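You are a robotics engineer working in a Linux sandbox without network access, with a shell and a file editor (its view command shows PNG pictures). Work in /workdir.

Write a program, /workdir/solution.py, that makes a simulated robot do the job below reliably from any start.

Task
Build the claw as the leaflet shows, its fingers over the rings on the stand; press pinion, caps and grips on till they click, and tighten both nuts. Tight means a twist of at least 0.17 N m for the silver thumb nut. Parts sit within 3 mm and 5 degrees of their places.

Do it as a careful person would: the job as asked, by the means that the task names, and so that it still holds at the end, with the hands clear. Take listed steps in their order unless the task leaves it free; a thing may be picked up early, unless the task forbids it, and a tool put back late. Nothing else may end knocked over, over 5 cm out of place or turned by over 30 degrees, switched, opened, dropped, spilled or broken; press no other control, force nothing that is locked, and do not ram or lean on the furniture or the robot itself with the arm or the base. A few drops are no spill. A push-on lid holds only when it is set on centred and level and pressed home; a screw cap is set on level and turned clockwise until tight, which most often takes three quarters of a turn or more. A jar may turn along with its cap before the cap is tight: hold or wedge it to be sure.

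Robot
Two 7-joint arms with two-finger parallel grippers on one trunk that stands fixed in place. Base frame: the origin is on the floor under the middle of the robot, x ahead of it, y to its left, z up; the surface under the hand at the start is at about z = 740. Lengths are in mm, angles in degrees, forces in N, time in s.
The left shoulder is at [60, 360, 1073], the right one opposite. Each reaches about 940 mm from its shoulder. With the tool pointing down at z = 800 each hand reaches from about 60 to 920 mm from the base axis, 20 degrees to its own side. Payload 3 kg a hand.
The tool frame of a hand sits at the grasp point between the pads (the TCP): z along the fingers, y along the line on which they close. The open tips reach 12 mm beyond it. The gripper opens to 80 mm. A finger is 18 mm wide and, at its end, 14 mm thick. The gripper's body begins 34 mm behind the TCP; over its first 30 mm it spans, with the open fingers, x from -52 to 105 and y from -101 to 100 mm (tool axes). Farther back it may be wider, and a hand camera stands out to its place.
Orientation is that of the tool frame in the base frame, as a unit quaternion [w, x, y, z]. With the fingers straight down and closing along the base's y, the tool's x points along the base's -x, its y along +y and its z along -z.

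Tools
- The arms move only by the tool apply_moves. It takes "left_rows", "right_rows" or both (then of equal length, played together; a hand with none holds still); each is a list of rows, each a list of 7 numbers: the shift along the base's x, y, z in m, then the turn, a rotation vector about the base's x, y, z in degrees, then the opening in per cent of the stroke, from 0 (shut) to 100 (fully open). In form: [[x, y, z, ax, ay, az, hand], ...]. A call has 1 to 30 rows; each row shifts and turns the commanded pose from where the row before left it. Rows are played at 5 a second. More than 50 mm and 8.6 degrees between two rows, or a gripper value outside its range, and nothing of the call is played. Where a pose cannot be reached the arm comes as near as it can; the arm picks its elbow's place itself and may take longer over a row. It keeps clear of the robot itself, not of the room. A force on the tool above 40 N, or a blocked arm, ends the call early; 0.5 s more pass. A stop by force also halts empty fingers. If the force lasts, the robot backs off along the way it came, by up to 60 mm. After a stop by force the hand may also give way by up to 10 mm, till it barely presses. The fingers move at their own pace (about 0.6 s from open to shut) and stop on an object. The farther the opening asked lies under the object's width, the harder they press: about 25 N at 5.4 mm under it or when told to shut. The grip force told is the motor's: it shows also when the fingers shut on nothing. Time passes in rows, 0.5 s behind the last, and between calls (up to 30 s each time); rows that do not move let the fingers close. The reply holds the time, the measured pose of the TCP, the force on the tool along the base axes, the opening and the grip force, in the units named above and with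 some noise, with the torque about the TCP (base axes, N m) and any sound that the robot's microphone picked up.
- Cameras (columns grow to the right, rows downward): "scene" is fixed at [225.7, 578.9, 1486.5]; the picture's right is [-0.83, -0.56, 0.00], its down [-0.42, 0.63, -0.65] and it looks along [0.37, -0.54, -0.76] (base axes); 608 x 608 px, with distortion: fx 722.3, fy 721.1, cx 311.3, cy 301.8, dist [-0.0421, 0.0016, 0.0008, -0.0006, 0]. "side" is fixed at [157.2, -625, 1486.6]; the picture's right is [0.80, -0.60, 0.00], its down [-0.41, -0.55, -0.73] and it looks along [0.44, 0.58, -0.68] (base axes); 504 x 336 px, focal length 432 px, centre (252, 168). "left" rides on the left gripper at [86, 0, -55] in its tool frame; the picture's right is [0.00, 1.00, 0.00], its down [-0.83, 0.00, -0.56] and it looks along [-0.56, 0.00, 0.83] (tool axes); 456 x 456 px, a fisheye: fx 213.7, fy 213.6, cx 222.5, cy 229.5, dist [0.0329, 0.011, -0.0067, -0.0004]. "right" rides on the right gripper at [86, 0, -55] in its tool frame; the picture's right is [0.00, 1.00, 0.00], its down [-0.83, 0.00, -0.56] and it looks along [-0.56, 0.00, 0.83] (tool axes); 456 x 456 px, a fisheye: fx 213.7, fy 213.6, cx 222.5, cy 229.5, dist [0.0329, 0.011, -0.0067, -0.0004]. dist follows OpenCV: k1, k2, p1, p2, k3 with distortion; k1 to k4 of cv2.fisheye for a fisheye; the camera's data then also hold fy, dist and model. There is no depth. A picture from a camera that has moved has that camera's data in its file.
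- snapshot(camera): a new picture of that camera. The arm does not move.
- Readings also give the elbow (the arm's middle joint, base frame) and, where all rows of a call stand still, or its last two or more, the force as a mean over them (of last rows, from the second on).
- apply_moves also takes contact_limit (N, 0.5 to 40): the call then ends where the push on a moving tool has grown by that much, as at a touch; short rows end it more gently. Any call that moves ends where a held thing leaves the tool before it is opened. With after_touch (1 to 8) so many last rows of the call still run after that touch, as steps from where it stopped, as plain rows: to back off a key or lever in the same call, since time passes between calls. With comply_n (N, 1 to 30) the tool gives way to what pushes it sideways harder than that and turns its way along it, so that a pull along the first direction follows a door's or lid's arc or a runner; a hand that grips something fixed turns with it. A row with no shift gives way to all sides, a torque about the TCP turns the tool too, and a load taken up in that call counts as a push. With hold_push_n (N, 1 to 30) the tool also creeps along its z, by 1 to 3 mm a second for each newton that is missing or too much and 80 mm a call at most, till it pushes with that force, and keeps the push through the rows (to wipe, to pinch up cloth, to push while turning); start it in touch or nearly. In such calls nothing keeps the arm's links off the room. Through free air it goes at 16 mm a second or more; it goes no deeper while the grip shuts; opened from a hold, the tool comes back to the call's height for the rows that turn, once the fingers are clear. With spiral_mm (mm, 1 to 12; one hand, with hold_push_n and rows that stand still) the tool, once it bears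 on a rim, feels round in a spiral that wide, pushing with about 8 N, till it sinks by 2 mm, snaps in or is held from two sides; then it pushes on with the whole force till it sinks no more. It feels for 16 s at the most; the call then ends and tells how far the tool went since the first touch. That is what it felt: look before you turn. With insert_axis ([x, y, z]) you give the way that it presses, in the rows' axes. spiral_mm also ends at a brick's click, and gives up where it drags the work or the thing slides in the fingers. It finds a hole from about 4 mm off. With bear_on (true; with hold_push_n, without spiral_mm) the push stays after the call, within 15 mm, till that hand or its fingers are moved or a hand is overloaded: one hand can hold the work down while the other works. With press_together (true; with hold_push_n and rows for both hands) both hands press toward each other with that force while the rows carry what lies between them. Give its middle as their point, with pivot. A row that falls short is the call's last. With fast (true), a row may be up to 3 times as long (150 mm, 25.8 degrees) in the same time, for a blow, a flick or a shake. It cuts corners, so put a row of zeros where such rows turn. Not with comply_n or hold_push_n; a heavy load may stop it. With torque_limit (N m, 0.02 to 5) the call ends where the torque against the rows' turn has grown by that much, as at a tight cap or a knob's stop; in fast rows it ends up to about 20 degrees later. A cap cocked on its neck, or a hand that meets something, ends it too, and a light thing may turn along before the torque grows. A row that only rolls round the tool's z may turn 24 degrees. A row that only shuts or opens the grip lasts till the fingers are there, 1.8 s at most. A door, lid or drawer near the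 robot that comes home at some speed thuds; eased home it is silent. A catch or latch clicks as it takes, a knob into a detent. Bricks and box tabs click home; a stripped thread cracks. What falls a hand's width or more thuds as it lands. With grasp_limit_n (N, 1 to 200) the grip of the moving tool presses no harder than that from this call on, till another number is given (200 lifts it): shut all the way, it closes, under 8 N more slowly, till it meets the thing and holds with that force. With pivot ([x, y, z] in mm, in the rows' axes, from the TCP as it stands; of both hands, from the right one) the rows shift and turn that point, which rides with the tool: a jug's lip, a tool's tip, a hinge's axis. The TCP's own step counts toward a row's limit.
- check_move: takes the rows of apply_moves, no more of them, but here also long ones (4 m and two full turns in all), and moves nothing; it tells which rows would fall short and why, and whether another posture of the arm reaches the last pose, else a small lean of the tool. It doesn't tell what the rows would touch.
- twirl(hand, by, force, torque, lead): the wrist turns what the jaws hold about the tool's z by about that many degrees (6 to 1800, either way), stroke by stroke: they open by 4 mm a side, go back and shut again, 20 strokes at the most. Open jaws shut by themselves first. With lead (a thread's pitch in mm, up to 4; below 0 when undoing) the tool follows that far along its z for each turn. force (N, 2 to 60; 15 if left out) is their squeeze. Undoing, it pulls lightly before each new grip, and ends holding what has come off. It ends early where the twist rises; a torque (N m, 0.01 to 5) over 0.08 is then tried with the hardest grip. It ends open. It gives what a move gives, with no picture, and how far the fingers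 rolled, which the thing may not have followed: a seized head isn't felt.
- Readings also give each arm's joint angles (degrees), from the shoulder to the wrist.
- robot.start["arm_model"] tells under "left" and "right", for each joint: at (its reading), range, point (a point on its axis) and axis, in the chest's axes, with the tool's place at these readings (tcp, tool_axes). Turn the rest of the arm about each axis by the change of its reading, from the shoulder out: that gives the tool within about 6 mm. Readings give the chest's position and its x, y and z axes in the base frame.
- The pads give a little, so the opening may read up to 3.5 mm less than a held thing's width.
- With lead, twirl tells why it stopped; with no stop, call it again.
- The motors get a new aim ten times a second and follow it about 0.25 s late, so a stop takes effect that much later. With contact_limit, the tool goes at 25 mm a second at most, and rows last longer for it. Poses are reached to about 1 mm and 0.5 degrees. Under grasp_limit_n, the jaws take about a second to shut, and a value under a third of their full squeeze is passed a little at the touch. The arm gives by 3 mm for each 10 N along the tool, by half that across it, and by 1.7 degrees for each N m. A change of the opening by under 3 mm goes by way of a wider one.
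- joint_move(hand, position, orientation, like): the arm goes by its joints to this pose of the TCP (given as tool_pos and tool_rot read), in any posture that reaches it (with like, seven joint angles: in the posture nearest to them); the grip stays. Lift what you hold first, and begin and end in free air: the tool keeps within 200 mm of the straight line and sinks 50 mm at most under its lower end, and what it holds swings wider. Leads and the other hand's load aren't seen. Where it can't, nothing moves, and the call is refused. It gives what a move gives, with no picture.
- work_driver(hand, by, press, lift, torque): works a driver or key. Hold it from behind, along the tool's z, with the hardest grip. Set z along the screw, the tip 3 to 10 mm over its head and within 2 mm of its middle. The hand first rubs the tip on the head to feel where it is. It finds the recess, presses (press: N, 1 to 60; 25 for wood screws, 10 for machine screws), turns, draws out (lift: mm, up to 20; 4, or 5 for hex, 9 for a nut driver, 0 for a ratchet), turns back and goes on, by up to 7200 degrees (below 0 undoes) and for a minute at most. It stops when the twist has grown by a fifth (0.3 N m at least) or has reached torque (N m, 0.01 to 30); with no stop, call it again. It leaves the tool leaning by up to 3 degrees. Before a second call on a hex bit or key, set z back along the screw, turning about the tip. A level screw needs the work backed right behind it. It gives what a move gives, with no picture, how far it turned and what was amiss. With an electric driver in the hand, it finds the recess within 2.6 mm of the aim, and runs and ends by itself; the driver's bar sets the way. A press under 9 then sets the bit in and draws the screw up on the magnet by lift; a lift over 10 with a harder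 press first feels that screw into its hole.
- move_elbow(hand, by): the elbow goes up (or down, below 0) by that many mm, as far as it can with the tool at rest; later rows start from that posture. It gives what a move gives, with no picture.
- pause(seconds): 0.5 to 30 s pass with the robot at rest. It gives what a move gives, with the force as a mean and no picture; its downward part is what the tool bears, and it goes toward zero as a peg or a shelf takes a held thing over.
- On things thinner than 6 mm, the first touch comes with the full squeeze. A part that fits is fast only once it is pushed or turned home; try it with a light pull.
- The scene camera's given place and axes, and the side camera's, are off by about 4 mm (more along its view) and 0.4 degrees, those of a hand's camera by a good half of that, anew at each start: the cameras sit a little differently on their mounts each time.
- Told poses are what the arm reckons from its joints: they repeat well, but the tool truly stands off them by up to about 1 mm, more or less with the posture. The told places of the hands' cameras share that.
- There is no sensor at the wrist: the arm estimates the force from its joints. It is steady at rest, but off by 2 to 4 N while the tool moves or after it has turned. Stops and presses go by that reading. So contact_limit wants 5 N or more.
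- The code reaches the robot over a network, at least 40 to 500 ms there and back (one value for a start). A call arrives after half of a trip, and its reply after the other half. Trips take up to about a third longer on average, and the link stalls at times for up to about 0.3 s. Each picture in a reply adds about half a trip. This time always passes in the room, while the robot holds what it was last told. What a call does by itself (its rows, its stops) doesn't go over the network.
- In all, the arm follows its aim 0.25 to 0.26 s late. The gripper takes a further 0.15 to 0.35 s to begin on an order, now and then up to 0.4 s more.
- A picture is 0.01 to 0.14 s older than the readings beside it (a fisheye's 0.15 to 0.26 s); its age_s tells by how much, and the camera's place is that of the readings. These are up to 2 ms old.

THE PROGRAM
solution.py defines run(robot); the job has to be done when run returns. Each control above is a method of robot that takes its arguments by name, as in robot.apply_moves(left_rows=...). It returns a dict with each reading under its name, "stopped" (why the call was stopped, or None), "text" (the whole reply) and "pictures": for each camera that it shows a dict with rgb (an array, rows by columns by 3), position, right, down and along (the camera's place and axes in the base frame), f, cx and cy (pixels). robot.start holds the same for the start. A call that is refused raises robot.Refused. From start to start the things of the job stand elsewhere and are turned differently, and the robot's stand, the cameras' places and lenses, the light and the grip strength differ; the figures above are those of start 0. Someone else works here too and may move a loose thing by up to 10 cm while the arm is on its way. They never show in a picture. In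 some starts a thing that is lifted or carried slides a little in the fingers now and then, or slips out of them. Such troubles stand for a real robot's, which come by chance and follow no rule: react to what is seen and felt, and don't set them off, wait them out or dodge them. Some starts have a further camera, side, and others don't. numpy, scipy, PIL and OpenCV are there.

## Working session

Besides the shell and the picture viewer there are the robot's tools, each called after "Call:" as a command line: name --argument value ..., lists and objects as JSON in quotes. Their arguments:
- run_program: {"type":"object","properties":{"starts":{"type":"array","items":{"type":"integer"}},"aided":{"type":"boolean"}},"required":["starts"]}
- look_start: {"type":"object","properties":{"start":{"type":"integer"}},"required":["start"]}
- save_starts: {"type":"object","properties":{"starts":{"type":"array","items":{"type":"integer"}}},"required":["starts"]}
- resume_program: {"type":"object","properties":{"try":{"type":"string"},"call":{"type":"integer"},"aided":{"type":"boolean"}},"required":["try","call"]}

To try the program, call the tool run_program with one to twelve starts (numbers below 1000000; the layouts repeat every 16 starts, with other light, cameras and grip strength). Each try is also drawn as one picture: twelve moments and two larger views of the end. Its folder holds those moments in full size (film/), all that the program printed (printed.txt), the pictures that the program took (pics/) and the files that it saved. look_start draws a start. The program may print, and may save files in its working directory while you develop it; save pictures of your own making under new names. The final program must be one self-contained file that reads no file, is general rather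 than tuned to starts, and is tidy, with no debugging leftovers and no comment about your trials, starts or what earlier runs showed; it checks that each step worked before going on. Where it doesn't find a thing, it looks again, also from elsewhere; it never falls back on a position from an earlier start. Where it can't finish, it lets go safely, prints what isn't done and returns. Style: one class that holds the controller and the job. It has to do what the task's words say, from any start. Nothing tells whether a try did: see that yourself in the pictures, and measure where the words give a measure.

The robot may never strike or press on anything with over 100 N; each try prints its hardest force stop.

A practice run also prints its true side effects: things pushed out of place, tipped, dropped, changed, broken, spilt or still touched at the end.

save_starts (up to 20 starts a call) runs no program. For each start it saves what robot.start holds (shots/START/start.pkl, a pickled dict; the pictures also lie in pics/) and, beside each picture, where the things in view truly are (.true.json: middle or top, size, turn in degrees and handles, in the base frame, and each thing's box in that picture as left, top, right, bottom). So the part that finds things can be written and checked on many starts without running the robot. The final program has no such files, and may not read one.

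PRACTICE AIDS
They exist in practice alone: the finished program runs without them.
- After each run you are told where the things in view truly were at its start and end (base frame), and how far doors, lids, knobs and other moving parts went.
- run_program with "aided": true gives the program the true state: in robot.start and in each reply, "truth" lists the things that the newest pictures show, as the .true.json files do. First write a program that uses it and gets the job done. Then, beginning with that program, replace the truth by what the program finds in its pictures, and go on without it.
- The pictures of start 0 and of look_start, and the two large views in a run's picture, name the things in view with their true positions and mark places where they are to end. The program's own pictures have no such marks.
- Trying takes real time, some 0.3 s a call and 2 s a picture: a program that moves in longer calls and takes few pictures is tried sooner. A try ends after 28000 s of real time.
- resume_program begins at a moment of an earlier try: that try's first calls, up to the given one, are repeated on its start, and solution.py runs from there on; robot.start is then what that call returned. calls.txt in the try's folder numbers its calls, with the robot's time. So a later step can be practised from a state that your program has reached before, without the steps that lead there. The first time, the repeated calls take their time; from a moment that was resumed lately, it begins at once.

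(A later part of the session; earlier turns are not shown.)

View /workdir/v/all.png

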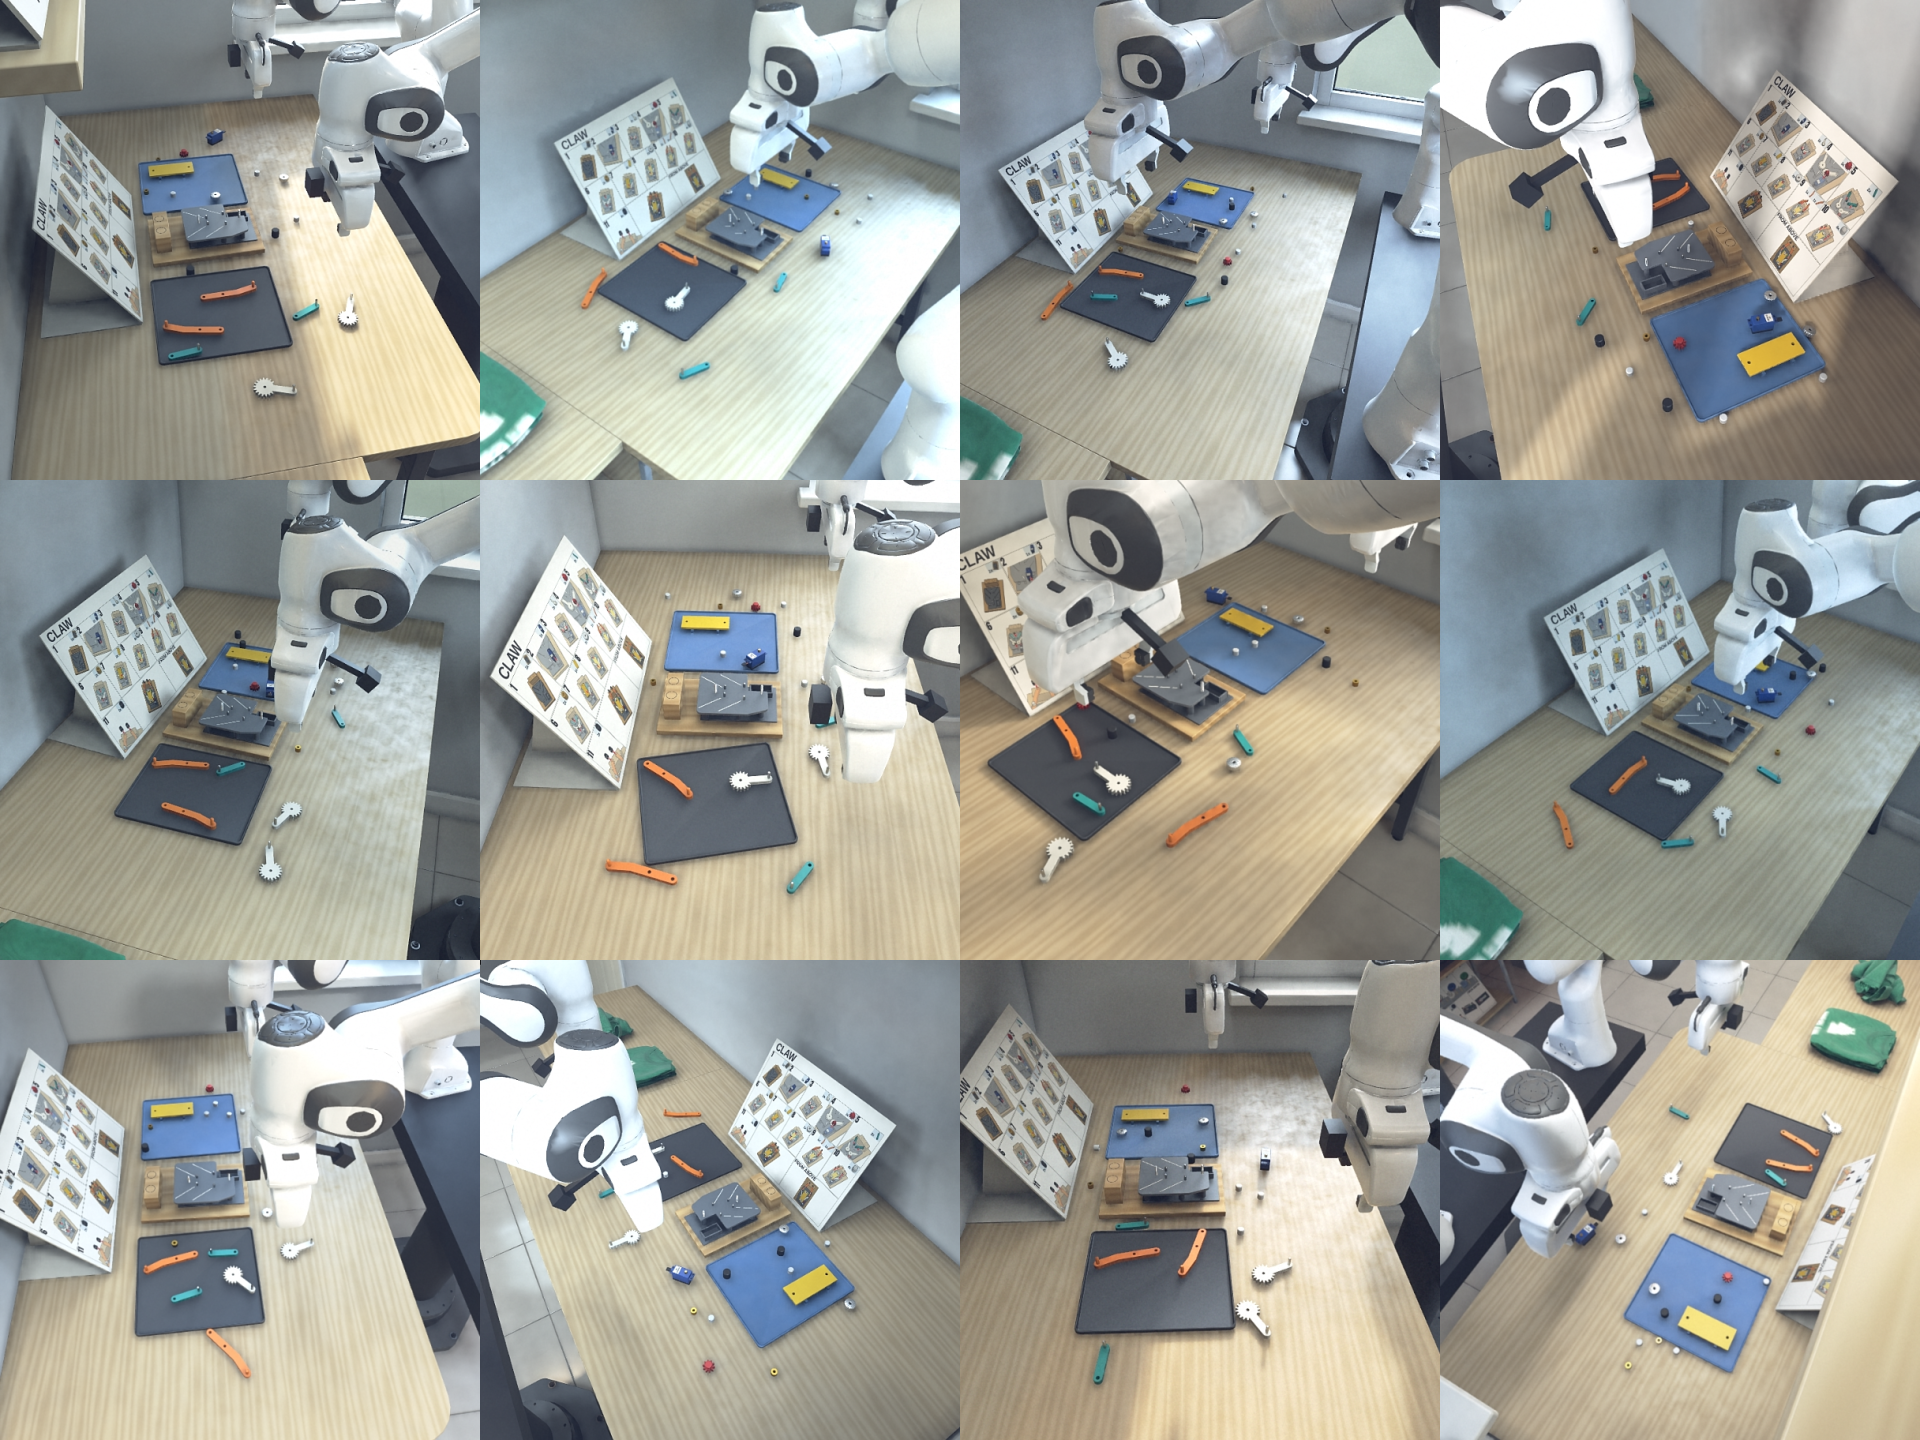

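```bash
cd /workdir; mkdir -p dev; cat > dev/cam.py <<'EOF'
import numpy as np, cv2, json, pickle
np.set_printoptions(suppress=True,linewidth=200,precision=2)
class Cam:
    def __init__(s,p):
        s.p=p; s.rgb=p.get('rgb'); s.pos=np.array(p['position'],float)
        R=np.array([p['right'],p['down'],p['along']],float).T
        u,_,vt=np.linalg.svd(R); s.R=u@vt
        s.fx=p['f']; s.fy=p.get('fy',p['f']); s.cx=p['cx']; s.cy=p['cy']
        s.model=p.get('model'); s.d=np.array(p.get('dist',[0]*5),float)
    def proj(s,P):
        Q=(np.asarray(P,float)-s.pos)@s.R
        x,y,z=Q[...,0],Q[...,1],Q[...,2]
        if s.model=='fisheye':
            r=np.hypot(x,y)+1e-12; t=np.arctan2(r,z); t2=t*t; k=s.d
            td=t*(1+t2*(k[0]+t2*(k[1]+t2*(k[2]+t2*k[3]))))
            a,b=x/r*td,y/r*td
        else:
            x=x/z;y=y/z;r2=x*x+y*y;k=s.d
            g=1+r2*(k[0]+r2*(k[1]+r2*k[4]))
            a=x*g+2*k[2]*x*y+k[3]*(r2+2*x*x); b=y*g+k[2]*(r2+2*y*y)+2*k[3]*x*y
        return np.stack([a*s.fx+s.cx,b*s.fy+s.cy],-1)
    def ray(s,uv):
        uv=np.asarray(uv,float); a=(uv[...,0]-s.cx)/s.fx; b=(uv[...,1]-s.cy)/s.fy
        if s.model=='fisheye':
            td=np.hypot(a,b)+1e-12; t=td.copy(); k=s.d
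            for _ in range(10):
                t2=t*t; t=td/(1+t2*(k[0]+t2*(k[1]+t2*(k[2]+t2*k[3]))))
            v=np.stack([a/td*np.sin(t),b/td*np.sin(t),np.cos(t)],-1)
        else:
            x,y=a.copy(),b.copy();k=s.d
            for _ in range(10):
                r2=x*x+y*y; g=1+r2*(k[0]+r2*(k[1]+r2*k[4]))
                x=(a-2*k[2]*x*y-k[3]*(r2+2*x*x))/g; y=(b-k[2]*(r2+2*y*y)-2*k[3]*x*y)/g
            v=np.stack([x,y,np.ones_like(x)],-1); v/=np.linalg.norm(v,axis=-1,keepdims=True)
        return v@s.R.T
    def onz(s,uv,z):
        d=s.ray(uv); return s.pos+d*((z-s.pos[2])/d[...,2])[...,None]
def tri(obs):
    A=np.zeros((3,3));b=np.zeros(3)
    for c,uv in obs:
        d=c.ray(uv); M=np.eye(3)-np.outer(d,d); A+=M; b+=M@c.pos
    return np.linalg.solve(A,b)
def load(path):
    path=path[:-4] if path.endswith('.png') else path
    p=json.load(open(path+'.json')); p['rgb']=cv2.imread(path+'.png')[...,::-1].copy(); return Cam(p)
EOF
cd /workdir; python3 -c "
import sys; sys.path.insert(0,'dev')
from cam import *
a=load('shots/1/pics/000_scene');b=load('shots/1/pics/000_side')
BL=tri([(a,(154,418)),(b,(161,152))]);BR=tri([(a,(175,255)),(b,(318,78))]);print(BL,BR)
d=b.ray((113,30)); print(b.pos+d*(BL[1]-b.pos[1])/d[1], b.pos)
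d=a.ray((57,125)); print(a.pos+d*(BR[1]-a.pos[1])/d[1],a.pos)
for i in range(16):
    print(i,load(f'shots/{i}/pics/000_scene').pos,load(f'shots/{i}/pics/000_side').pos, load(f'shots/{i}/pics/000_left').p['f'],load(f'shots/{i}/pics/000_left').rgb.shape,load(f'shots/{i}/pics/000_left').model)
from scipy.spatial.transform import Rotation as Ro
for i in range(16):
    d=pickle.load(open(f'shots/{i}/start.pkl','rb'))
    for h in ('left','right'):
        c=Cam(d['pictures'][h]); q=d[h+'_tool_rot']; R=Ro.from_quat(q,scalar_first=True).as_matrix()
        print(i,h,R.T@(c.pos-d[h+'_tool_pos']),R.T@c.R[:,2],R.T@c.R[:,0],c.fx,c.cx,c.cy,c.d)
"

```

```text
[849.07 184.02 772.43] [ 843.84 -299.15  713.48]
[ 635.64  184.02 1514.37] [ 392.4  210.  1810.6]
[1011.21 -299.15  984.72] [ 714.   773.  1365.8]
0 [ 225.7  578.9 1486.5] [ 157.2 -625.  1486.6] 213.7 (456, 456, 3) fisheye
1 [ 714.   773.  1365.8] [ 392.4  210.  1810.6] 213.7 (456, 456, 3) fisheye
2 [ 727.9  724.1 1546.8] [ 124.2  721.9 1212.9] 213.7 (456, 456, 3) fisheye
3 [ 815.5  675.8 1410.3] [ 364.5  159.4 1776.9] 213.7 (456, 456, 3) fisheye
4 [ 779.7  984.4 1638.8] [ 398.9   37.7 1828.2] 213.7 (456, 456, 3) fisheye
5 [  -9.8 1004.9 1655.9] [  81.3 -573.7 1461.4] 213.7 (456, 456, 3) fisheye
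6 [ 230.9  834.2 1431.6] [ 858.5  824.4 1431.6] 213.7 (456, 456, 3) fisheye
7 [ 390.2 -583.5 1504.8] [ 592.7  816.7 1504.8] 213.7 (456, 456, 3) fisheye
8 [ 380.4 1075.  1583.6] [ 736.5  571.9 1662.7] 213.7 (456, 456, 3) fisheye
9 [ 689.3  752.  1508.5] [ 419.9  137.8 1867.7] 213.7 (456, 456, 3) fisheye
10 [ 151.2  666.7 1492.4] [ 311.8 -521.3 1616.2] 213.7 (456, 456, 3) fisheye
11 [ 129.7  912.1 1691.4] [ 203.8 -594.3 1484.3] 213.7 (456, 456, 3) fisheye
12 [ 675.3  624.9 1577.7] [ 489.2   49.3 1805. ] 213.7 (456, 456, 3) fisheye
13 [ 380.5 -536.4 1562.3] [ 660.7  722.6 1562.2] 213.7 (456, 456, 3) fisheye
14 [ 621.4  879.5 1417.4] [ 384.6  326.7 1811.9] 213.7 (456, 456, 3) fisheye
15 [ 781.9 -459.9 1673.7] [ 426.6  526.5 1673.8] 213.7 (456, 456, 3) fisheye
0 left [ 85.4    0.37 -54.7 ] [-0.56 -0.    0.83] [-0.  1. -0.] 213.7 222.5 229.5 [ 0.03  0.01 -0.01 -0.  ]
0 right [ 84.9  -0.5 -54.3] [-0.56 -0.    0.83] [-0.  1. -0.] 213.7 222.5 229.5 [ 0.03  0.01 -0.01 -0.  ]
1 left [ 85.2    0.07 -54.9 ] [-0.56  0.    0.83] [0. 1. 0.] 213.7 222.5 229.5 [ 0.03  0.01 -0.01 -0.  ]
1 right [ 86.7   -0.83 -54.3 ] [-0.56 -0.    0.83] [-0.  1. -0.] 213.7 222.5 229.5 [ 0.03  0.01 -0.01 -0.  ]
2 left [ 85.1   0.1 -55.1] [-0.56  0.    0.83] [ 0.  1. -0.] 213.7 222.5 229.5 [ 0.03  0.01 -0.01 -0.  ]
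2 right [ 86.71  -0.7  -54.23] [-0.56  0.    0.83] [0. 1. 0.] 213.7 222.5 229.5 [ 0.03  0.01 -0.01 -0.  ]
3 left [ 86.   -0.6 -54.6] [-0.56  0.    0.83] [0. 1. 0.] 213.7 222.5 229.5 [ 0.03  0.01 -0.01 -0.  ]
3 right [ 85.5    0.96 -54.3 ] [-0.56  0.    0.83] [-0.  1. -0.] 213.7 222.5 229.5 [ 0.03  0.01 -0.01 -0.  ]
4 left [ 85.21   0.11 -54.73] [-0.56 -0.    0.83] [0. 1. 0.] 213.7 222.5 229.5 [ 0.03  0.01 -0.01 -0.  ]
4 right [ 86.3  -0.9 -54.5] [-0.56  0.    0.83] [0. 1. 0.] 213.7 222.5 229.5 [ 0.03  0.01 -0.01 -0.  ]
5 left [ 85.4   0.4 -54.8] [-0.56 -0.    0.83] [0. 1. 0.] 213.7 222.5 229.5 [ 0.03  0.01 -0.01 -0.  ]
5 right [ 85.7   -1.53 -54.3 ] [-0.56  0.    0.83] [ 0.  1. -0.] 213.7 222.5 229.5 [ 0.03  0.01 -0.01 -0.  ]
6 left [ 85.01   0.3  -54.83] [-0.56 -0.    0.83] [-0.  1.  0.] 213.7 222.5 229.5 [ 0.03  0.01 -0.01 -0.  ]
6 right [ 86.79  -0.8  -54.37] [-0.56 -0.    0.83] [-0.  1.  0.] 213.7 222.5 229.5 [ 0.03  0.01 -0.01 -0.  ]
7 left [ 85.3  -0.5 -54.9] [-0.56 -0.    0.83] [-0.  1.  0.] 213.7 222.5 229.5 [ 0.03  0.01 -0.01 -0.  ]
7 right [ 86.7   0.2 -54.3] [-0.56 -0.    0.83] [-0.  1.  0.] 213.7 222.5 229.5 [ 0.03  0.01 -0.01 -0.  ]
8 left [ 85.8  -0.4 -54.9] [-0.56  0.    0.83] [ 0.  1. -0.] 213.7 222.5 229.5 [ 0.03  0.01 -0.01 -0.  ]
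8 right [ 85.1   1.2 -54.1] [-0.56  0.    0.83] [ 0.  1. -0.] 213.7 222.5 229.5 [ 0.03  0.01 -0.01 -0.  ]
9 left [ 86.2   0.2 -54.9] [-0.56  0.    0.83] [ 0.  1. -0.] 213.7 222.5 229.5 [ 0.03  0.01 -0.01 -0.  ]
9 right [ 84.31   1.07 -54.23] [-0.56  0.    0.83] [ 0.  1. -0.] 213.7 222.5 229.5 [ 0.03  0.01 -0.01 -0.  ]
10 left [ 85.7   0.6 -54.6] [-0.56  0.    0.83] [ 0.  1. -0.] 213.7 222.5 229.5 [ 0.03  0.01 -0.01 -0.  ]
10 right [ 85.1   -1.01 -54.5 ] [-0.56  0.    0.83] [ 0.  1. -0.] 213.7 222.5 229.5 [ 0.03  0.01 -0.01 -0.  ]
11 left [ 85.8   0.7 -54.9] [-0.56  0.    0.83] [ 0.  1. -0.] 213.7 222.5 229.5 [ 0.03  0.01 -0.01 -0.  ]
11 right [ 84.8   0.1 -54.2] [-0.56  0.    0.83] [ 0.  1. -0.] 213.7 222.5 229.5 [ 0.03  0.01 -0.01 -0.  ]
12 left [ 85.3   -0.03 -54.6 ] [-0.56 -0.    0.83] [-0.  1.  0.] 213.7 222.5 229.5 [ 0.03  0.01 -0.01 -0.  ]
12 right [ 86.9   0.  -54.4] [-0.56  0.    0.83] [ 0.  1. -0.] 213.7 222.5 229.5 [ 0.03  0.01 -0.01 -0.  ]
13 left [ 85.2   0.7 -55.1] [-0.56 -0.    0.83] [0. 1. 0.] 213.7 222.5 229.5 [ 0.03  0.01 -0.01 -0.  ]
13 right [ 84.8   -1.13 -54.3 ] [-0.56 -0.    0.83] [-0.  1.  0.] 213.7 222.5 229.5 [ 0.03  0.01 -0.01 -0.  ]
14 left [ 85.5  -0.4 -54.7] [-0.56 -0.    0.83] [-0.  1.  0.] 213.7 222.5 229.5 [ 0.03  0.01 -0.01 -0.  ]
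14 right [ 86.6   0.2 -54.2] [-0.56 -0.    0.83] [-0.  1.  0.] 213.7 222.5 229.5 [ 0.03  0.01 -0.01 -0.  ]
15 left [ 85.4  -0.1 -54.8] [-0.56  0.    0.83] [-0.  1. -0.] 213.7 222.5 229.5 [ 0.03  0.01 -0.01 -0.  ]
15 right [ 85.8   -0.87 -54.6 ] [-0.56  0.    0.83] [-0.  1. -0.] 213.7 222.5 229.5 [ 0.03  0.01 -0.01 -0.  ]
```

```bash
cd /workdir; python3 -c "
import sys; sys.path.insert(0,'dev')
from cam import *
a=load('shots/1/pics/000_scene');b=load('shots/1/pics/000_side')
print(a.onz((154,418),740),a.onz((175,255),740),b.onz((161,152),740),b.onz((316,78),740))
"
cat > dev/base.py <<'EOF'
import numpy as np, pickle, os, sys
from scipy.spatial.transform import Rotation as Ro
np.set_printoptions(suppress=True,linewidth=200,precision=2)
DOWN=np.diag([-1.,1,-1])
def rot(ax,deg): return Ro.from_euler(ax,deg,degrees=True).as_matrix()
def down(yaw=0,pitch=0): return rot('z',yaw)@rot('y',-pitch)@DOWN
class B:
    def __init__(s,robot):
        s.r=robot; s.last=dict(robot.start); s.cmd={}; s.g={}; s.n=0; s.log=[]
        for h in ('left','right'):
            s.cmd[h]=s.pose(h); s.g[h]=min(100,s.last[h+'_gripper_width']/0.8)
    def pose(s,h):
        q=s.last[h+'_tool_rot']
        return np.array(s.last[h+'_tool_pos'],float),Ro.from_quat(q[1:]+q[:1]).as_matrix()
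    def rows(s,h,p,R=None,g=None,step=45,turn=8):
        p0,R0=s.cmd[h]
        if R is None: R=R0
        if p is None: p=p0
        if g is not None: s.g[h]=g/0.8
        d=np.array(p,float)-p0; w=Ro.from_matrix(R@R0.T).as_rotvec(degrees=True)
        n=int(max(1,np.ceil(np.linalg.norm(d)/step),np.ceil(np.linalg.norm(w)/turn)))
        s.cmd[h]=(np.array(p,float),R)
        return [[*map(float,d/n/1000),*map(float,w/n),float(s.g[h])]]*n
    def go(s,h,p,R=None,g=None,step=45,turn=8,wait=0,**kw):
        rows=s.rows(h,p,R,g,step,turn); rows=rows+[[0,0,0,0,0,0,float(s.g[h])]]*wait
        for i in range(0,len(rows),30):
            r=s.r.apply_moves(**{h+'_rows':rows[i:i+30]},**kw); s.last.update(r)
            if r['stopped']: print('STOP',r['stopped']); s.cmd[h]=s.pose(h); break
        pp,RR=s.pose(h)
        print(h,'t',r['time'],'at',pp,'err',pp-s.cmd[h][0],Ro.from_matrix(RR@s.cmd[h][1].T).as_rotvec(degrees=True),'F',r[h+'_wrist_force'],'w',r[h+'_gripper_width'],r[h+'_gripper_force'],'q',r[h+'_joint angles'])
        return r
    def snap(s,c,tag=''):
        r=s.r.snapshot(camera=c); s.last.update(r)
        s.log.append(dict(tag=tag,cam=c,pic=r['pictures'][c],read={k:v for k,v in s.last.items() if k not in('pictures','arm_model')}))
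        return r
    def save(s):
        pickle.dump(s.log,open('log.pkl','wb'))
EOF
cat dev/base.py > solution.py; cat >> solution.py <<'EOF'
def run(robot):
    b=B(robot)
    print(os.getcwd(),os.listdir('.'))
    r=b.go('right',[500,-420,1080]); print(r['text']); print(list(r)); print(list(r['pictures']))
    r=b.go('left',[620,150,1050],down(0,40)); 
    r=b.snap('left'); print(r['text']); print(list(r))
    O=np.array([850,-50,740.]); up=np.array([0.56,0,0.83]); n=np.array([-0.83,0,0.56])
    for v,pitch,dist in ((235,40,125),(140,35,125),(50,20,140)):
        for u in (160,80,0,-80,-160):
            R=down(0,pitch); c=O+up*v+np.array([0,u,0])+n*dist
            if v==50: c=c+[0,0,25]
            b.go('left',c-R@[86,0,-55],R,wait=1); b.snap('left')
    b.go('left',[620,150,1050],down(0,0))
    b.save()
EOF
```

```text
[850.5  155.53 740.  ] [ 843.34 -259.76  740.  ] [869.69 181.89 740.  ] [ 830.6 -280.5  740. ]
```

Call:
run_program --starts '[1]' --aided true

```text
start 1: the program ran to its end; ended at 43 s after 34 calls; force stops 0; side effects: none; picture: runs/002_start1/film.png
truly, at the start (base frame, mm): claw body middle [688.0, -3.0, 775.0], turned -86.0 degrees; blue servo middle [729.0, -366.0, 758.0], turned 168.0 degrees; geared arm middle [494.0, 200.0, 752.0], turned -145.0 degrees; straight link middle [496.0, 359.0, 752.0], turned -4.0 degrees; left claw finger middle [750.0, 298.0, 755.0], turned -73.0 degrees; short brass spacer middle [634.0, -348.0, 745.0], turned -138.0 degrees; geared arm middle [644.0, 213.0, 756.0], turned 60.0 degrees; straight link middle [506.0, 105.0, 752.0], turned 55.0 degrees; right claw finger middle [764.0, 185.0, 755.0], turned 138.0 degrees; short brass spacer middle [567.0, -164.0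, 749.0], turned 80.0 degrees; claw cover middle [722.0, -284.0, 754.0], turned -90.0 degrees; red pinion middle [509.0, -85.0, 748.0], turned -35.0 degrees; push-on cap middle [527.0, -33.0, 746.0], turned -59.0 degrees; push-on cap middle [486.0, -227.0, 746.0], turned -31.0 degrees; rubber grip middle [629.0, -260.0, 753.0], turned -102.0 degrees; silver thumb nut middle [769.0, -223.0, 750.0], turned 47.0 degrees
truly, at the end (base frame, mm): claw body middle [688.0, -3.0, 775.0], turned -86.0 degrees; blue servo middle [729.0, -366.0, 758.0], turned 168.0 degrees; geared arm middle [494.0, 200.0, 752.0], turned -145.0 degrees; straight link middle [496.0, 359.0, 752.0], turned -4.0 degrees; left claw finger middle [750.0, 298.0, 755.0], turned -73.0 degrees; short brass spacer middle [634.0, -348.0, 745.0], turned -138.0 degrees; geared arm middle [644.0, 213.0, 756.0], turned 60.0 degrees; straight link middle [506.0, 105.0, 752.0], turned 55.0 degrees; right claw finger middle [764.0, 185.0, 755.0], turned 138.0 degrees; short brass spacer middle [567.0, -164.0, 749.0], turned 80.0 degrees; claw cover middle [722.0, -284.0, 754.0], turned -90.0 degrees; red pinion middle [509.0, -85.0, 748.0], turned -35.0 degrees; push-on cap middle [527.0, -33.0, 746.0], turned -59.0 degrees; push-on cap middle [486.0, -227.0, 746.0], turned -31.0 degrees; rubber grip middle [629.0, -260.0, 753.0], turned -102.0 degrees; silver thumb nut middle [769.0, -223.0, 750.0], turned 47.0 degrees
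114.1 1021.6] err [-39.18   4.1    3.4 ] [-0.11 -0.13 -0.04] F [0.9, -0.1, 0.3] w 80.0 0.0 q [10.7, 73.1, 25.3, 24.8, -42.4, 47.5, 28.9]
left t 10.0 at [ 937.4  104.8 1021.2] err [-41.68  74.8    3.  ] [-0.15 -0.24  0.07] F [1.4, -0.1, 1.1] w 80.0 0.1 q [15.8, 69.4, 5.6, 29.8, -22.7, 43.5, 27.4]
left t 11.6 at [ 936.6  100.1 1020.8] err [-42.48 150.1    2.6 ] [-0.15 -0.24  0.07] F [1.3, 0.3, 0.2] w 80.0 0.0 q [16.5, 70.8, 5.2, 27.2, -22.1, 44.6, 27.2]
left t 13.3 at [ 936.1   99.1 1020.5] err [-42.98 229.1    2.3 ] [-0.15 -0.24  0.07] F [0.0, -0.5, 0.4] w 80.0 0.0 q [18.4, 69.9, -1.3, 28.9, -15.3, 43.5, 26.1]
left t 15.0 at [ 934.9   94.2 1020.5] err [-44.18 304.2    2.3 ] [-0.25 -0.39  0.03] F [0.8, -0.4, 0.3] w 80.0 0.0 q [18.9, 71.1, -1.9, 26.7, -14.7, 44.4, 26.1]
left t 19.2 at [881.9 414.5 932.7] err [-44.74 304.5    2.23] [-0.18 -0.17 -0.18] F [0.6, -0.1, 0.8] w 80.0 0.1 q [-12.6, 46.6, 10.4, 83.6, -10.7, 15.5, 1.6]
left t 21.8 at [882.  334.  932.5] err [-44.64 304.     2.03] [-0.22 -0.17 -0.07] F [0.6, 0.3, -0.4] w 80.0 0.0 q [-2.7, 45.9, 5.0, 84.0, -12.3, 15.3, 10.5]
left t 23.9 at [882.5 253.8 933.1] err [-44.14 303.8    2.63] [-0.22 -0.17 -0.07] F [0.3, 1.2, 0.6] w 80.0 0.1 q [6.9, 47.0, 0.1, 81.4, -13.7, 17.0, 18.8]
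left t 25.9 at [882.8 173.9 933.1] err [-43.84 303.9    2.63] [-0.22 -0.17 -0.07] F [1.2, 0.1, 0.8] w 80.0 0.0 q [15.3, 50.1, -3.5, 75.6, -14.7, 20.7, 26.1]
left t 27.8 at [882.3  93.5 932.7] err [-44.34 303.5    2.23] [-0.11 -0.17 -0.03] F [-0.3, 0.5, 0.6] w 80.0 0.1 q [22.2, 55.4, -5.8, 65.7, -15.1, 26.6, 32.0]
left t 31.1 at [816.6 414.3 865.3] err [-44.82 304.3    2.67] [-0.34 -0.39 -0.06] F [0.6, 0.4, 0.9] w 80.0 0.0 q [-11.1, 43.7, 7.7, 92.2, -6.6, 24.2, -0.9]
left t 33.2 at [817.  333.8 864.5] err [-44.42 303.8    1.87] [-0.34 -0.39 -0.06] F [0.8, 0.5, 1.1] w 80.0 0.1 q [-2.6, 43.4, 5.1, 92.7, -8.2, 23.9, 7.4]
left t 35.2 at [816.6 254.2 865.5] err [-44.82 304.2    2.87] [-0.34 -0.39 -0.06] F [0.0, 1.7, -0.3] w 80.0 0.1 q [5.6, 44.3, 2.7, 90.5, -9.6, 25.2, 15.3]
left t 37.8 at [816.7 174.  864.9] err [-44.72 304.     2.27] [-0.34 -0.39 -0.06] F [0.7, 1.9, -0.2] w 80.0 0.1 q [13.4, 47.0, 0.8, 85.3, -10.7, 28.1, 22.5]
left t 39.7 at [816.6  94.3 864.9] err [-44.82 304.3    2.27] [-0.34 -0.39 -0.06] F [0.2, 1.4, 1.0] w 80.0 0.0 q [20.3, 51.5, -0.5, 76.7, -11.4, 32.9, 28.6]
left t 43.2 at [ 575.9  454.1 1051.4] err [-44.1 304.1   1.4] [-0.46 -0.34  0.  ] F [0.9, -0.3, 1.2] w 80.0 0.1 q [-7.3, -2.9, -3.2, 125.1, 0.3, 57.5, -10.6]
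```

```bash
cd /workdir; ls runs/002_start1 runs/002_start1/pics | head -40; head -c 5000 runs/002_start1/printed.txt; head -5 runs/002_start1/calls.txt
```

```text
runs/002_start1:
calls.txt
film
film.png
log.pkl
pics
printed.txt
solution.py

runs/002_start1/pics:
000_left.json
000_left.png
000_right.json
000_right.png
000_scene.json
000_scene.png
000_side.json
000_side.png
003_left.json
003_left.png
006_left.json
006_left.png
008_left.json
008_left.png
010_left.json
010_left.png
013_left.json
013_left.png
015_left.json
015_left.png
018_left.json
018_left.png
020_left.json
020_left.png
022_left.json
022_left.png
025_left.json
025_left.png
027_left.json
027_left.png
/workdir/runs/002_start1 ['.link', 'solution.py', 'printed.txt', 'pics']
right t 1.9 at [ 499.7 -420.9 1080. ] err [-0.3 -0.9  0. ] [ 0.23  0.   -0.  ] F [-0.8, 1.7, 1.0] w 80.0 0.1 q [4.0, -18.6, -11.2, 136.9, -3.8, 61.4, -4.9]
time: 1.9
left_tool_pos: [491.9, 331.2, 1007.4]
left_tool_rot: [0.0, -0.001, 1.0, 0.0]
left_wrist_force: [-0.4, -0.1, 0.9]
left_torque: [-0.03, 0.21, -0.09]
left_gripper_width: 80.0
left_gripper_force: 0.0
left_joint angles: [-0.6, -14.9, 4.4, 145.1, 1.5, 49.8, 2.8]
left_elbow: [58.2, 354.1, 1400.1]
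right_tool_pos: [499.7, -420.9, 1080.0]
right_tool_rot: [0.0, -0.001, 1.0, 0.002]
right_wrist_force: [-0.8, 1.7, 1.0]
right_torque: [-0.21, -0.16, 0.04]
right_gripper_width: 80.0
right_gripper_force: 0.1
right_joint angles: [4.0, -18.6, -11.2, 136.9, -3.8, 61.4, -4.9]
right_elbow: [37.0, -378.0, 1397.9]
right joints allow a turn about the tool's z of: [130.0, -250.0]
chest position: [0.0, 0.1, 1073.1]
chest axes: [[1.0, 0.0, 0.0], [0.0, 1.0, -0.0001], [0.0, 0.0001, 1.0]]
['stopped', 'text', 'time', 'left_tool_pos', 'left_tool_rot', 'left_wrist_force', 'left_torque', 'left_gripper_width', 'left_gripper_force', 'left_joint angles', 'left_elbow', 'right_tool_pos', 'right_tool_rot', 'right_wrist_force', 'right_torque', 'right_gripper_width', 'right_gripper_force', 'right_joint angles', 'right_elbow', "right joints allow a turn about the tool's z of", 'chest position', 'chest axes', 'truth', 'pictures']
[]
left t 4.1 at [ 619.8  149.8 1049.9] err [-0.2 -0.2 -0.1] [ 0.   -0.13  0.  ] F [-0.3, 0.0, 0.6] w 80.0 0.1 q [-7.4, 0.3, 25.3, 132.7, -55.0, 14.2, 67.9]
taken
['stopped', 'text', 'taken', 'truth', 'pictures']
left t 7.8 at [ 939.9  114.1 1021.6] err [-39.18   4.1    3.4 ] [-0.11 -0.13 -0.04] F [0.9, -0.1, 0.3] w 80.0 0.0 q [10.7, 73.1, 25.3, 24.8, -42.4, 47.5, 28.9]
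left t 10.0 at [ 937.4  104.8 1021.2] err [-41.68  74.8    3.  ] [-0.15 -0.24  0.07] F [1.4, -0.1, 1.1] w 80.0 0.1 q [15.8, 69.4, 5.6, 29.8, -22.7, 43.5, 27.4]
left t 11.6 at [ 936.6  100.1 1020.8] err [-42.48 150.1    2.6 ] [-0.15 -0.24  0.07] F [1.3, 0.3, 0.2] w 80.0 0.0 q [16.5, 70.8, 5.2, 27.2, -22.1, 44.6, 27.2]
left t 13.3 at [ 936.1   99.1 1020.5] err [-42.98 229.1    2.3 ] [-0.15 -0.24  0.07] F [0.0, -0.5, 0.4] w 80.0 0.0 q [18.4, 69.9, -1.3, 28.9, -15.3, 43.5, 26.1]
left t 15.0 at [ 934.9   94.2 1020.5] err [-44.18 304.2    2.3 ] [-0.25 -0.39  0.03] F [0.8, -0.4, 0.3] w 80.0 0.0 q [18.9, 71.1, -1.9, 26.7, -14.7, 44.4, 26.1]
left t 19.2 at [881.9 414.5 932.7] err [-44.74 304.5    2.23] [-0.18 -0.17 -0.18] F [0.6, -0.1, 0.8] w 80.0 0.1 q [-12.6, 46.6, 10.4, 83.6, -10.7, 15.5, 1.6]
left t 21.8 at [882.  334.  932.5] err [-44.64 304.     2.03] [-0.22 -0.17 -0.07] F [0.6, 0.3, -0.4] w 80.0 0.0 q [-2.7, 45.9, 5.0, 84.0, -12.3, 15.3, 10.5]
left t 23.9 at [882.5 253.8 933.1] err [-44.14 303.8    2.63] [-0.22 -0.17 -0.07] F [0.3, 1.2, 0.6] w 80.0 0.1 q [6.9, 47.0, 0.1, 81.4, -13.7, 17.0, 18.8]
left t 25.9 at [882.8 173.9 933.1] err [-43.84 303.9    2.63] [-0.22 -0.17 -0.07] F [1.2, 0.1, 0.8] w 80.0 0.0 q [15.3, 50.1, -3.5, 75.6, -14.7, 20.7, 26.1]
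left t 27.8 at [882.3  93.5 932.7] err [-44.34 303.5    2.23] [-0.11 -0.17 -0.03] F [-0.3, 0.5, 0.6] w 80.0 0.1 q [22.2, 55.4, -5.8, 65.7, -15.1, 26.6, 32.0]
left t 31.1 at [816.6 414.3 865.3] err [-44.82 304.3    2.67] [-0.34 -0.39 -0.06] F [0.6, 0.4, 0.9] w 80.0 0.0 q [-11.1, 43.7, 7.7, 92.2, -6.6, 24.2, -0.9]
left t 33.2 at [817.  333.8 864.5] err [-44.42 303.8    1.87] [-0.34 -0.39 -0.06] F [0.8, 0.5, 1.1] w 80.0 0.1 q [-2.6, 43.4, 5.1, 92.7, -8.2, 23.9, 7.4]
left t 35.2 at [816.6 254.2 865.5] err [-44.82 304.2    2.87] [-0.34 -0.39 -0.06] F [0.0, 1.7, -0.3] w 80.0 0.1 q [5.6, 44.3, 2.7, 90.5, -9.6, 25.2, 15.3]
left t 37.8 at [816.7 174.  864.9] err [-44.72 304.     2.27] [-0.34 -0.39 -0.06] F [0.7, 1.9, -0.2] w 80.0 0.1 q [13.4, 47.0, 0.8, 85.3, -10.7, 28.1, 22.5]
left t 39.7 at [816.6  94.3 864.9] err [-44.82 304.3    2.27] [-0.34 -0.39 -0.06] F [0.2, 1.4, 1.0] w 80.0 0.0 q [20.3, 51.5, -0.5, 76.7, -11.4, 32.9, 28.6]
left t 43.2 at [ 575.9  454.1 1051.4] err [-44.1 304.1   1.4] [-0.46 -0.34  0.  ] F [0.9, -0.3, 1.2] w 80.0 0.1 q [-7.3, -2.9, -3.2, 125.1, 0.3, 57.5, -10.6]
1 1.9 s apply_moves
2 4.1 s apply_moves
3 4.4 s snapshot
4 7.8 s apply_moves
5 8.1 s snapshot
```

View /workdir/runs/002_start1/film.png

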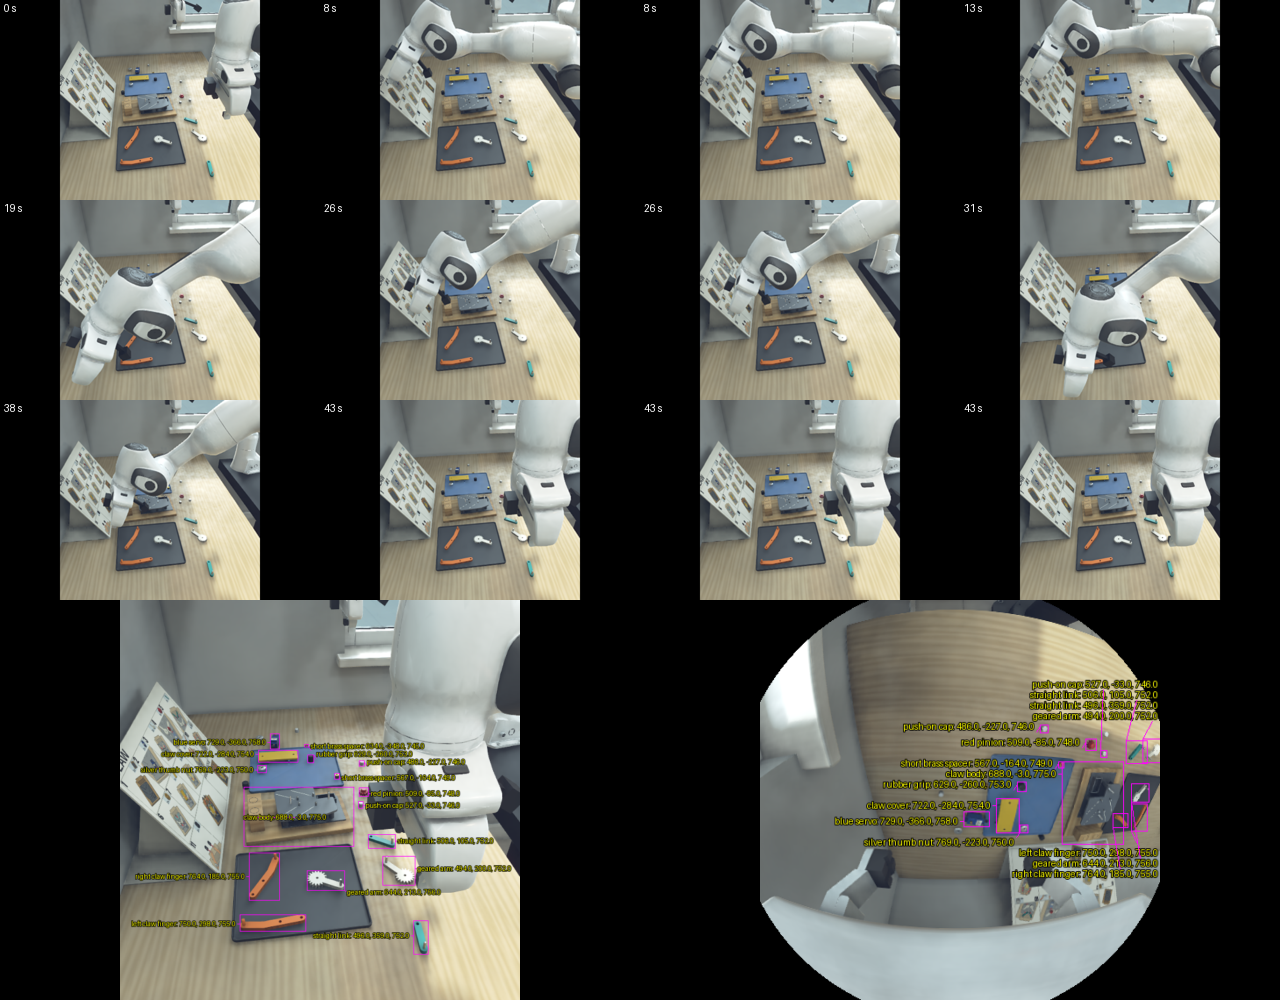

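```bash
cd /workdir; python3 - <<'EOF'
s=open('dev/base.py').read()
s=s.replace("""        return r
    def snap""","""        if np.linalg.norm(pp-s.cmd[h][0])>4: s.cmd[h]=(pp,s.cmd[h][1]); print('SHORT',r['text'].split('chest axes')[-1][-200:], r['text'][:100])
        return r
    def snap""")
open('dev/base.py','w').write(s)
EOF
cat dev/base.py > solution.py; cat >> solution.py <<'EOF'
def run(robot):
    b=B(robot)
    O=np.array([848,-50,740.]); up=np.array([0.56,0,0.83]); n=np.array([-0.83,0,0.56])
    for h,sg in (('left',1),('right',-1)):
      o='left' if h=='right' else 'right'
      b.go(o,[500,-sg*420,1080],down())
      b.go(h,[700,sg*150,1050],down(0,50)); b.snap(h,'far')
      for v,pitch,dist in ((235,55,135),(140,45,115),(50,25,115)):
        for u in ((165,80) if h=='left' else (-165,-80,0)):
            R=down(-sg*15,pitch); c=O+up*v+np.array([0,u,0])+n*dist
            if v==50: c=c+[0,0,15]
            b.go(h,c-R@[86,0,-55],R,wait=1); b.snap(h,'leaf')
      b.go(h,[650,sg*100,950],down(0,0))
      for yaw,p in ((0,(720,0,900)),(0,(700,0,850)),(0,(780,0,850)),(sg*-60,(700,-sg*40,860)),(sg*60,(700,sg*40,860)),(0,(620,0,850))):
          b.go(h,p,down(yaw),wait=1); b.snap(h,'stand')
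    b.save()
EOF
```

```text
(no output)
```

Call:
run_program --starts '[1]' --aided true

```text
start 1: the program ran to its end; ended at 86 s after 62 calls; force stops 0; side effects: none; picture: runs/003_start1/film.png
truly, at the start (base frame, mm): claw body middle [688.0, -3.0, 775.0], turned -86.0 degrees; blue servo middle [729.0, -366.0, 758.0], turned 168.0 degrees; geared arm middle [494.0, 200.0, 752.0], turned -145.0 degrees; straight link middle [496.0, 359.0, 752.0], turned -4.0 degrees; left claw finger middle [750.0, 298.0, 755.0], turned -73.0 degrees; short brass spacer middle [634.0, -348.0, 745.0], turned -138.0 degrees; geared arm middle [644.0, 213.0, 756.0], turned 60.0 degrees; straight link middle [506.0, 105.0, 752.0], turned 55.0 degrees; right claw finger middle [764.0, 185.0, 755.0], turned 138.0 degrees; short brass spacer middle [567.0, -164.0, 749.0], turned 80.0 degrees; claw cover middle [722.0, -284.0, 754.0], turned -90.0 degrees; red pinion middle [509.0, -85.0, 748.0], turned -35.0 degrees; push-on cap middle [527.0, -33.0, 746.0], turned -59.0 degrees; push-on cap middle [486.0, -227.0, 746.0], turned -31.0 degrees; rubber grip middle [629.0, -260.0, 753.0], turned -102.0 degrees; silver thumb nut middle [769.0, -223.0, 750.0], turned 47.0 degrees
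truly, at the end (base frame, mm): claw body middle [688.0, -3.0, 775.0], turned -86.0 degrees; blue servo middle [729.0, -366.0, 758.0], turned 168.0 degrees; geared arm middle [494.0, 200.0, 752.0], turned -145.0 degrees; straight link middle [496.0, 359.0, 752.0], turned -4.0 degrees; left claw finger middle [750.0, 298.0, 755.0], turned -73.0 degrees; short brass spacer middle [634.0, -348.0, 745.0], turned -138.0 degrees; geared arm middle [644.0, 213.0, 756.0], turned 60.0 degrees; straight link middle [506.0, 105.0, 752.0], turned 55.0 degrees; right claw finger middle [764.0, 185.0, 755.0], turned 138.0 degrees; short brass spacer middle [567.0, -164.0, 749.0], turned 80.0 degrees; claw cover middle [722.0, -284.0, 754.0], turned -90.0 degrees; red pinion middle [509.0, -85.0, 748.0], turned -35.0 degrees; push-on cap middle [527.0, -33.0, 746.0], turned -59.0 degrees; push-on cap middle [486.0, -227.0, 746.0], turned -31.0 degrees; rubber grip middle [629.0, -260.0, 753.0], turned -102.0 degrees; silver thumb nut middle [769.0, -223.0, 750.0], turned 47.0 degrees
[[1.0, 0.0, 0.0], [0.0, 1.0, 0.0], [0.0, 0.0, 1.0]] time: 51.5
left_tool_pos: [500.3, 420.5, 1080.4]
left_tool_rot: [0.005, 0.004, 1.0, 0.0]
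left_wrist_
right t 54.0 at [ 927.1 -189.6  942.4] err [-0.15 -0.4  -0.12] [ 0.15 -0.19 -0.27] F [-1.2, -0.6, 1.3] w 80.0 0.1 q [2.1, 58.5, 12.6, 66.1, -15.9, 11.6, 3.8]
right t 55.9 at [ 926.8 -104.1  943. ] err [-0.45  0.1   0.48] [ 0.08 -0.05 -0.17] F [-0.2, -1.2, 0.6] w 80.0 0.0 q [12.0, 63.6, 6.9, 55.4, -15.9, 16.5, 11.2]
right t 57.8 at [926.5 -32.7 942.7] err [-0.75 -8.5   0.18] [ 0.08 -0.05 -0.17] F [-0.4, -1.1, 1.5] w 80.0 0.1 q [20.5, 79.3, 1.6, 26.0, -10.6, 30.1, 12.3]
SHORT : [[1.0, 0.0, -0.0001], [0.0, 1.0, -0.0001], [0.0001, 0.0001, 1.0]] time: 57.8
left_tool_pos: [500.3, 420.7, 1080.1]
left_tool_rot: [0.005, 0.004, 1.0, 0.0]
left_wrist_
right t 60.5 at [ 877.7 -188.8  847.1] err [-0.59  0.01 -0.3 ] [ 0.22 -0.13 -0.01] F [-0.5, -0.8, 0.0] w 80.0 0.0 q [5.8, 59.3, 8.3, 68.4, -9.2, 27.6, 0.8]
right t 62.4 at [ 877.8 -103.5  847.7] err [-0.49  0.31  0.3 ] [ 0.11 -0.14 -0.03] F [-0.4, -1.2, 0.1] w 80.0 0.0 q [13.9, 64.9, 5.9, 57.6, -10.0, 32.7, 7.5]
right t 65.0 at [877.6 -28.3 847. ] err [-0.69 -4.49 -0.4 ] [ 0.1  -0.03 -0.03] F [0.0, 0.1, 0.4] w 80.0 0.1 q [21.8, 82.8, 2.7, 24.1, -7.3, 48.2, 10.3]
SHORT : [[1.0, 0.0, -0.0001], [0.0, 1.0, 0.0], [0.0001, 0.0, 1.0]] time: 65.0
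left_tool_pos: [500.4, 420.2, 1080.2]
left_tool_rot: [0.005, 0.003, 1.0, 0.0]
left_wrist_
right t 68.2 at [ 650.2 -100.8  951.2] err [ 0.2 -0.8  1.2] [ 0.11 -0.46  0.  ] F [0.4, 1.0, 1.4] w 80.0 0.0 q [26.3, 23.6, -2.9, 104.6, 1.3, 51.3, 22.9]
right t 70.6 at [719.6   0.4 900.9] err [-0.4  0.4  0.9] [ 0.11 -0.11 -0.11] F [-0.2, 0.2, 0.5] w 80.0 0.0 q [29.5, 47.4, -1.3, 72.2, 1.2, 60.2, 28.2]
right t 72.5 at [699.9  -0.1 850.9] err [-0.1 -0.1  0.9] [ 0.11 -0.11 -0.11] F [-0.9, 0.4, -0.3] w 80.0 0.0 q [30.2, 47.9, -1.1, 79.2, 1.1, 52.7, 28.9]
right t 74.6 at [779.5   0.5 850.2] err [-0.5  0.5  0.2] [ 0.11 -0.11 -0.11] F [-0.1, 0.3, 0.3] w 80.0 0.1 q [27.0, 71.1, -1.1, 36.9, 1.2, 71.9, 26.4]
right t 77.7 at [699.7  40.1 860.3] err [-0.3  0.1  0.3] [-0.06  0.1  -0.1 ] F [0.9, -2.2, 0.5] w 80.0 0.1 q [26.0, 52.0, 8.8, 70.9, -8.1, 57.9, -24.1]
right t 82.2 at [699.9 -39.2 860.2] err [-0.1  0.8  0.2] [-0.02 -0.26 -0.1 ] F [-2.2, 4.0, 2.2] w 80.0 0.0 q [36.8, 44.3, -12.7, 85.5, 11.3, 51.2, 80.5]
right t 85.3 at [619.4   0.7 850.4] err [-0.6  0.7  0.4] [-0.23 -0.34  0.23] F [1.5, 0.7, 0.1] w 80.0 0.1 q [33.8, 36.2, -1.1, 100.4, 0.4, 43.1, 32.5]
```

```bash
cd /workdir; cat >> dev/cam.py <<'EOF'
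def warp(c,O,ex,ey,w,h,res,interp=cv2.INTER_CUBIC):
    u=(np.arange(int(w/res))+0.5)*res-w/2; v=(np.arange(int(h/res))+0.5)*res-h/2
    P=np.array(O,float)+u[None,:,None]*np.array(ex,float)+v[:,None,None]*np.array(ey,float)
    m=c.proj(P).astype(np.float32)
    return cv2.remap(np.ascontiguousarray(c.rgb),m[...,0],m[...,1],interp)
def top(c,O,w,h,res): return warp(c,O,(0,-1,0),(-1,0,0),w,h,res)
def toward(c,P,w,h,res):
    d=np.array(P,float)-c.pos; d/=np.linalg.norm(d); ex=np.cross(d,[0,0,1.]); ex/=np.linalg.norm(ex); ey=np.cross(d,ex)
    return warp(c,P,ex,ey,w,h,res)
def grid(ims,n):
    H=max(i.shape[0] for i in ims);W=max(i.shape[1] for i in ims)
    ims=[np.pad(i,((0,H-i.shape[0]+2),(0,W-i.shape[1]+2),(0,0))) for i in ims]
    while len(ims)%n: ims.append(ims[0]*0)
    return np.vstack([np.hstack(ims[i:i+n]) for i in range(0,len(ims),n)])
def out(im,name='a'): cv2.imwrite(f'/workdir/v/{name}.png',np.ascontiguousarray(im[...,::-1]))
def getlog(n):
    import glob
    return pickle.load(open(glob.glob(f'/workdir/runs/{n:03d}_*/log.pkl')[0],'rb'))
EOF
python3 -c "
import sys; sys.path.insert(0,'dev')
from cam import *
L=getlog(3)
print([(l['tag'],l['cam']) for l in L])
print(len(L[0]['read']['truth']),L[0]['read']['truth'][:2])
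out(grid([l['pic']['rgb'][::-1,::-1] for l in L if l['tag']!='stand'][:12],4))
"

```

```text
[('far', 'left'), ('leaf', 'left'), ('leaf', 'left'), ('leaf', 'left'), ('leaf', 'left'), ('leaf', 'left'), ('leaf', 'left'), ('stand', 'left'), ('stand', 'left'), ('stand', 'left'), ('stand', 'left'), ('stand', 'left'), ('stand', 'left'), ('far', 'right'), ('leaf', 'right'), ('leaf', 'right'), ('leaf', 'right'), ('leaf', 'right'), ('leaf', 'right'), ('leaf', 'right'), ('leaf', 'right'), ('leaf', 'right'), ('leaf', 'right'), ('stand', 'right'), ('stand', 'right'), ('stand', 'right'), ('stand', 'right'), ('stand', 'right'), ('stand', 'right')]
16 [{'name': 'claw body', 'centre': [688.0, -3.0, 775.0], 'size': [152.0, 242.0, 69.0], 'yaw': -86.0, 'tilt': 0, 'foot_top_z': [740.0, 809.0]}, {'name': 'blue servo', 'centre': [729.0, -366.0, 758.0], 'size': [20.0, 65.0, 36.0], 'yaw': 168.0, 'tilt': 0, 'foot_top_z': [740.0, 776.0]}]
```

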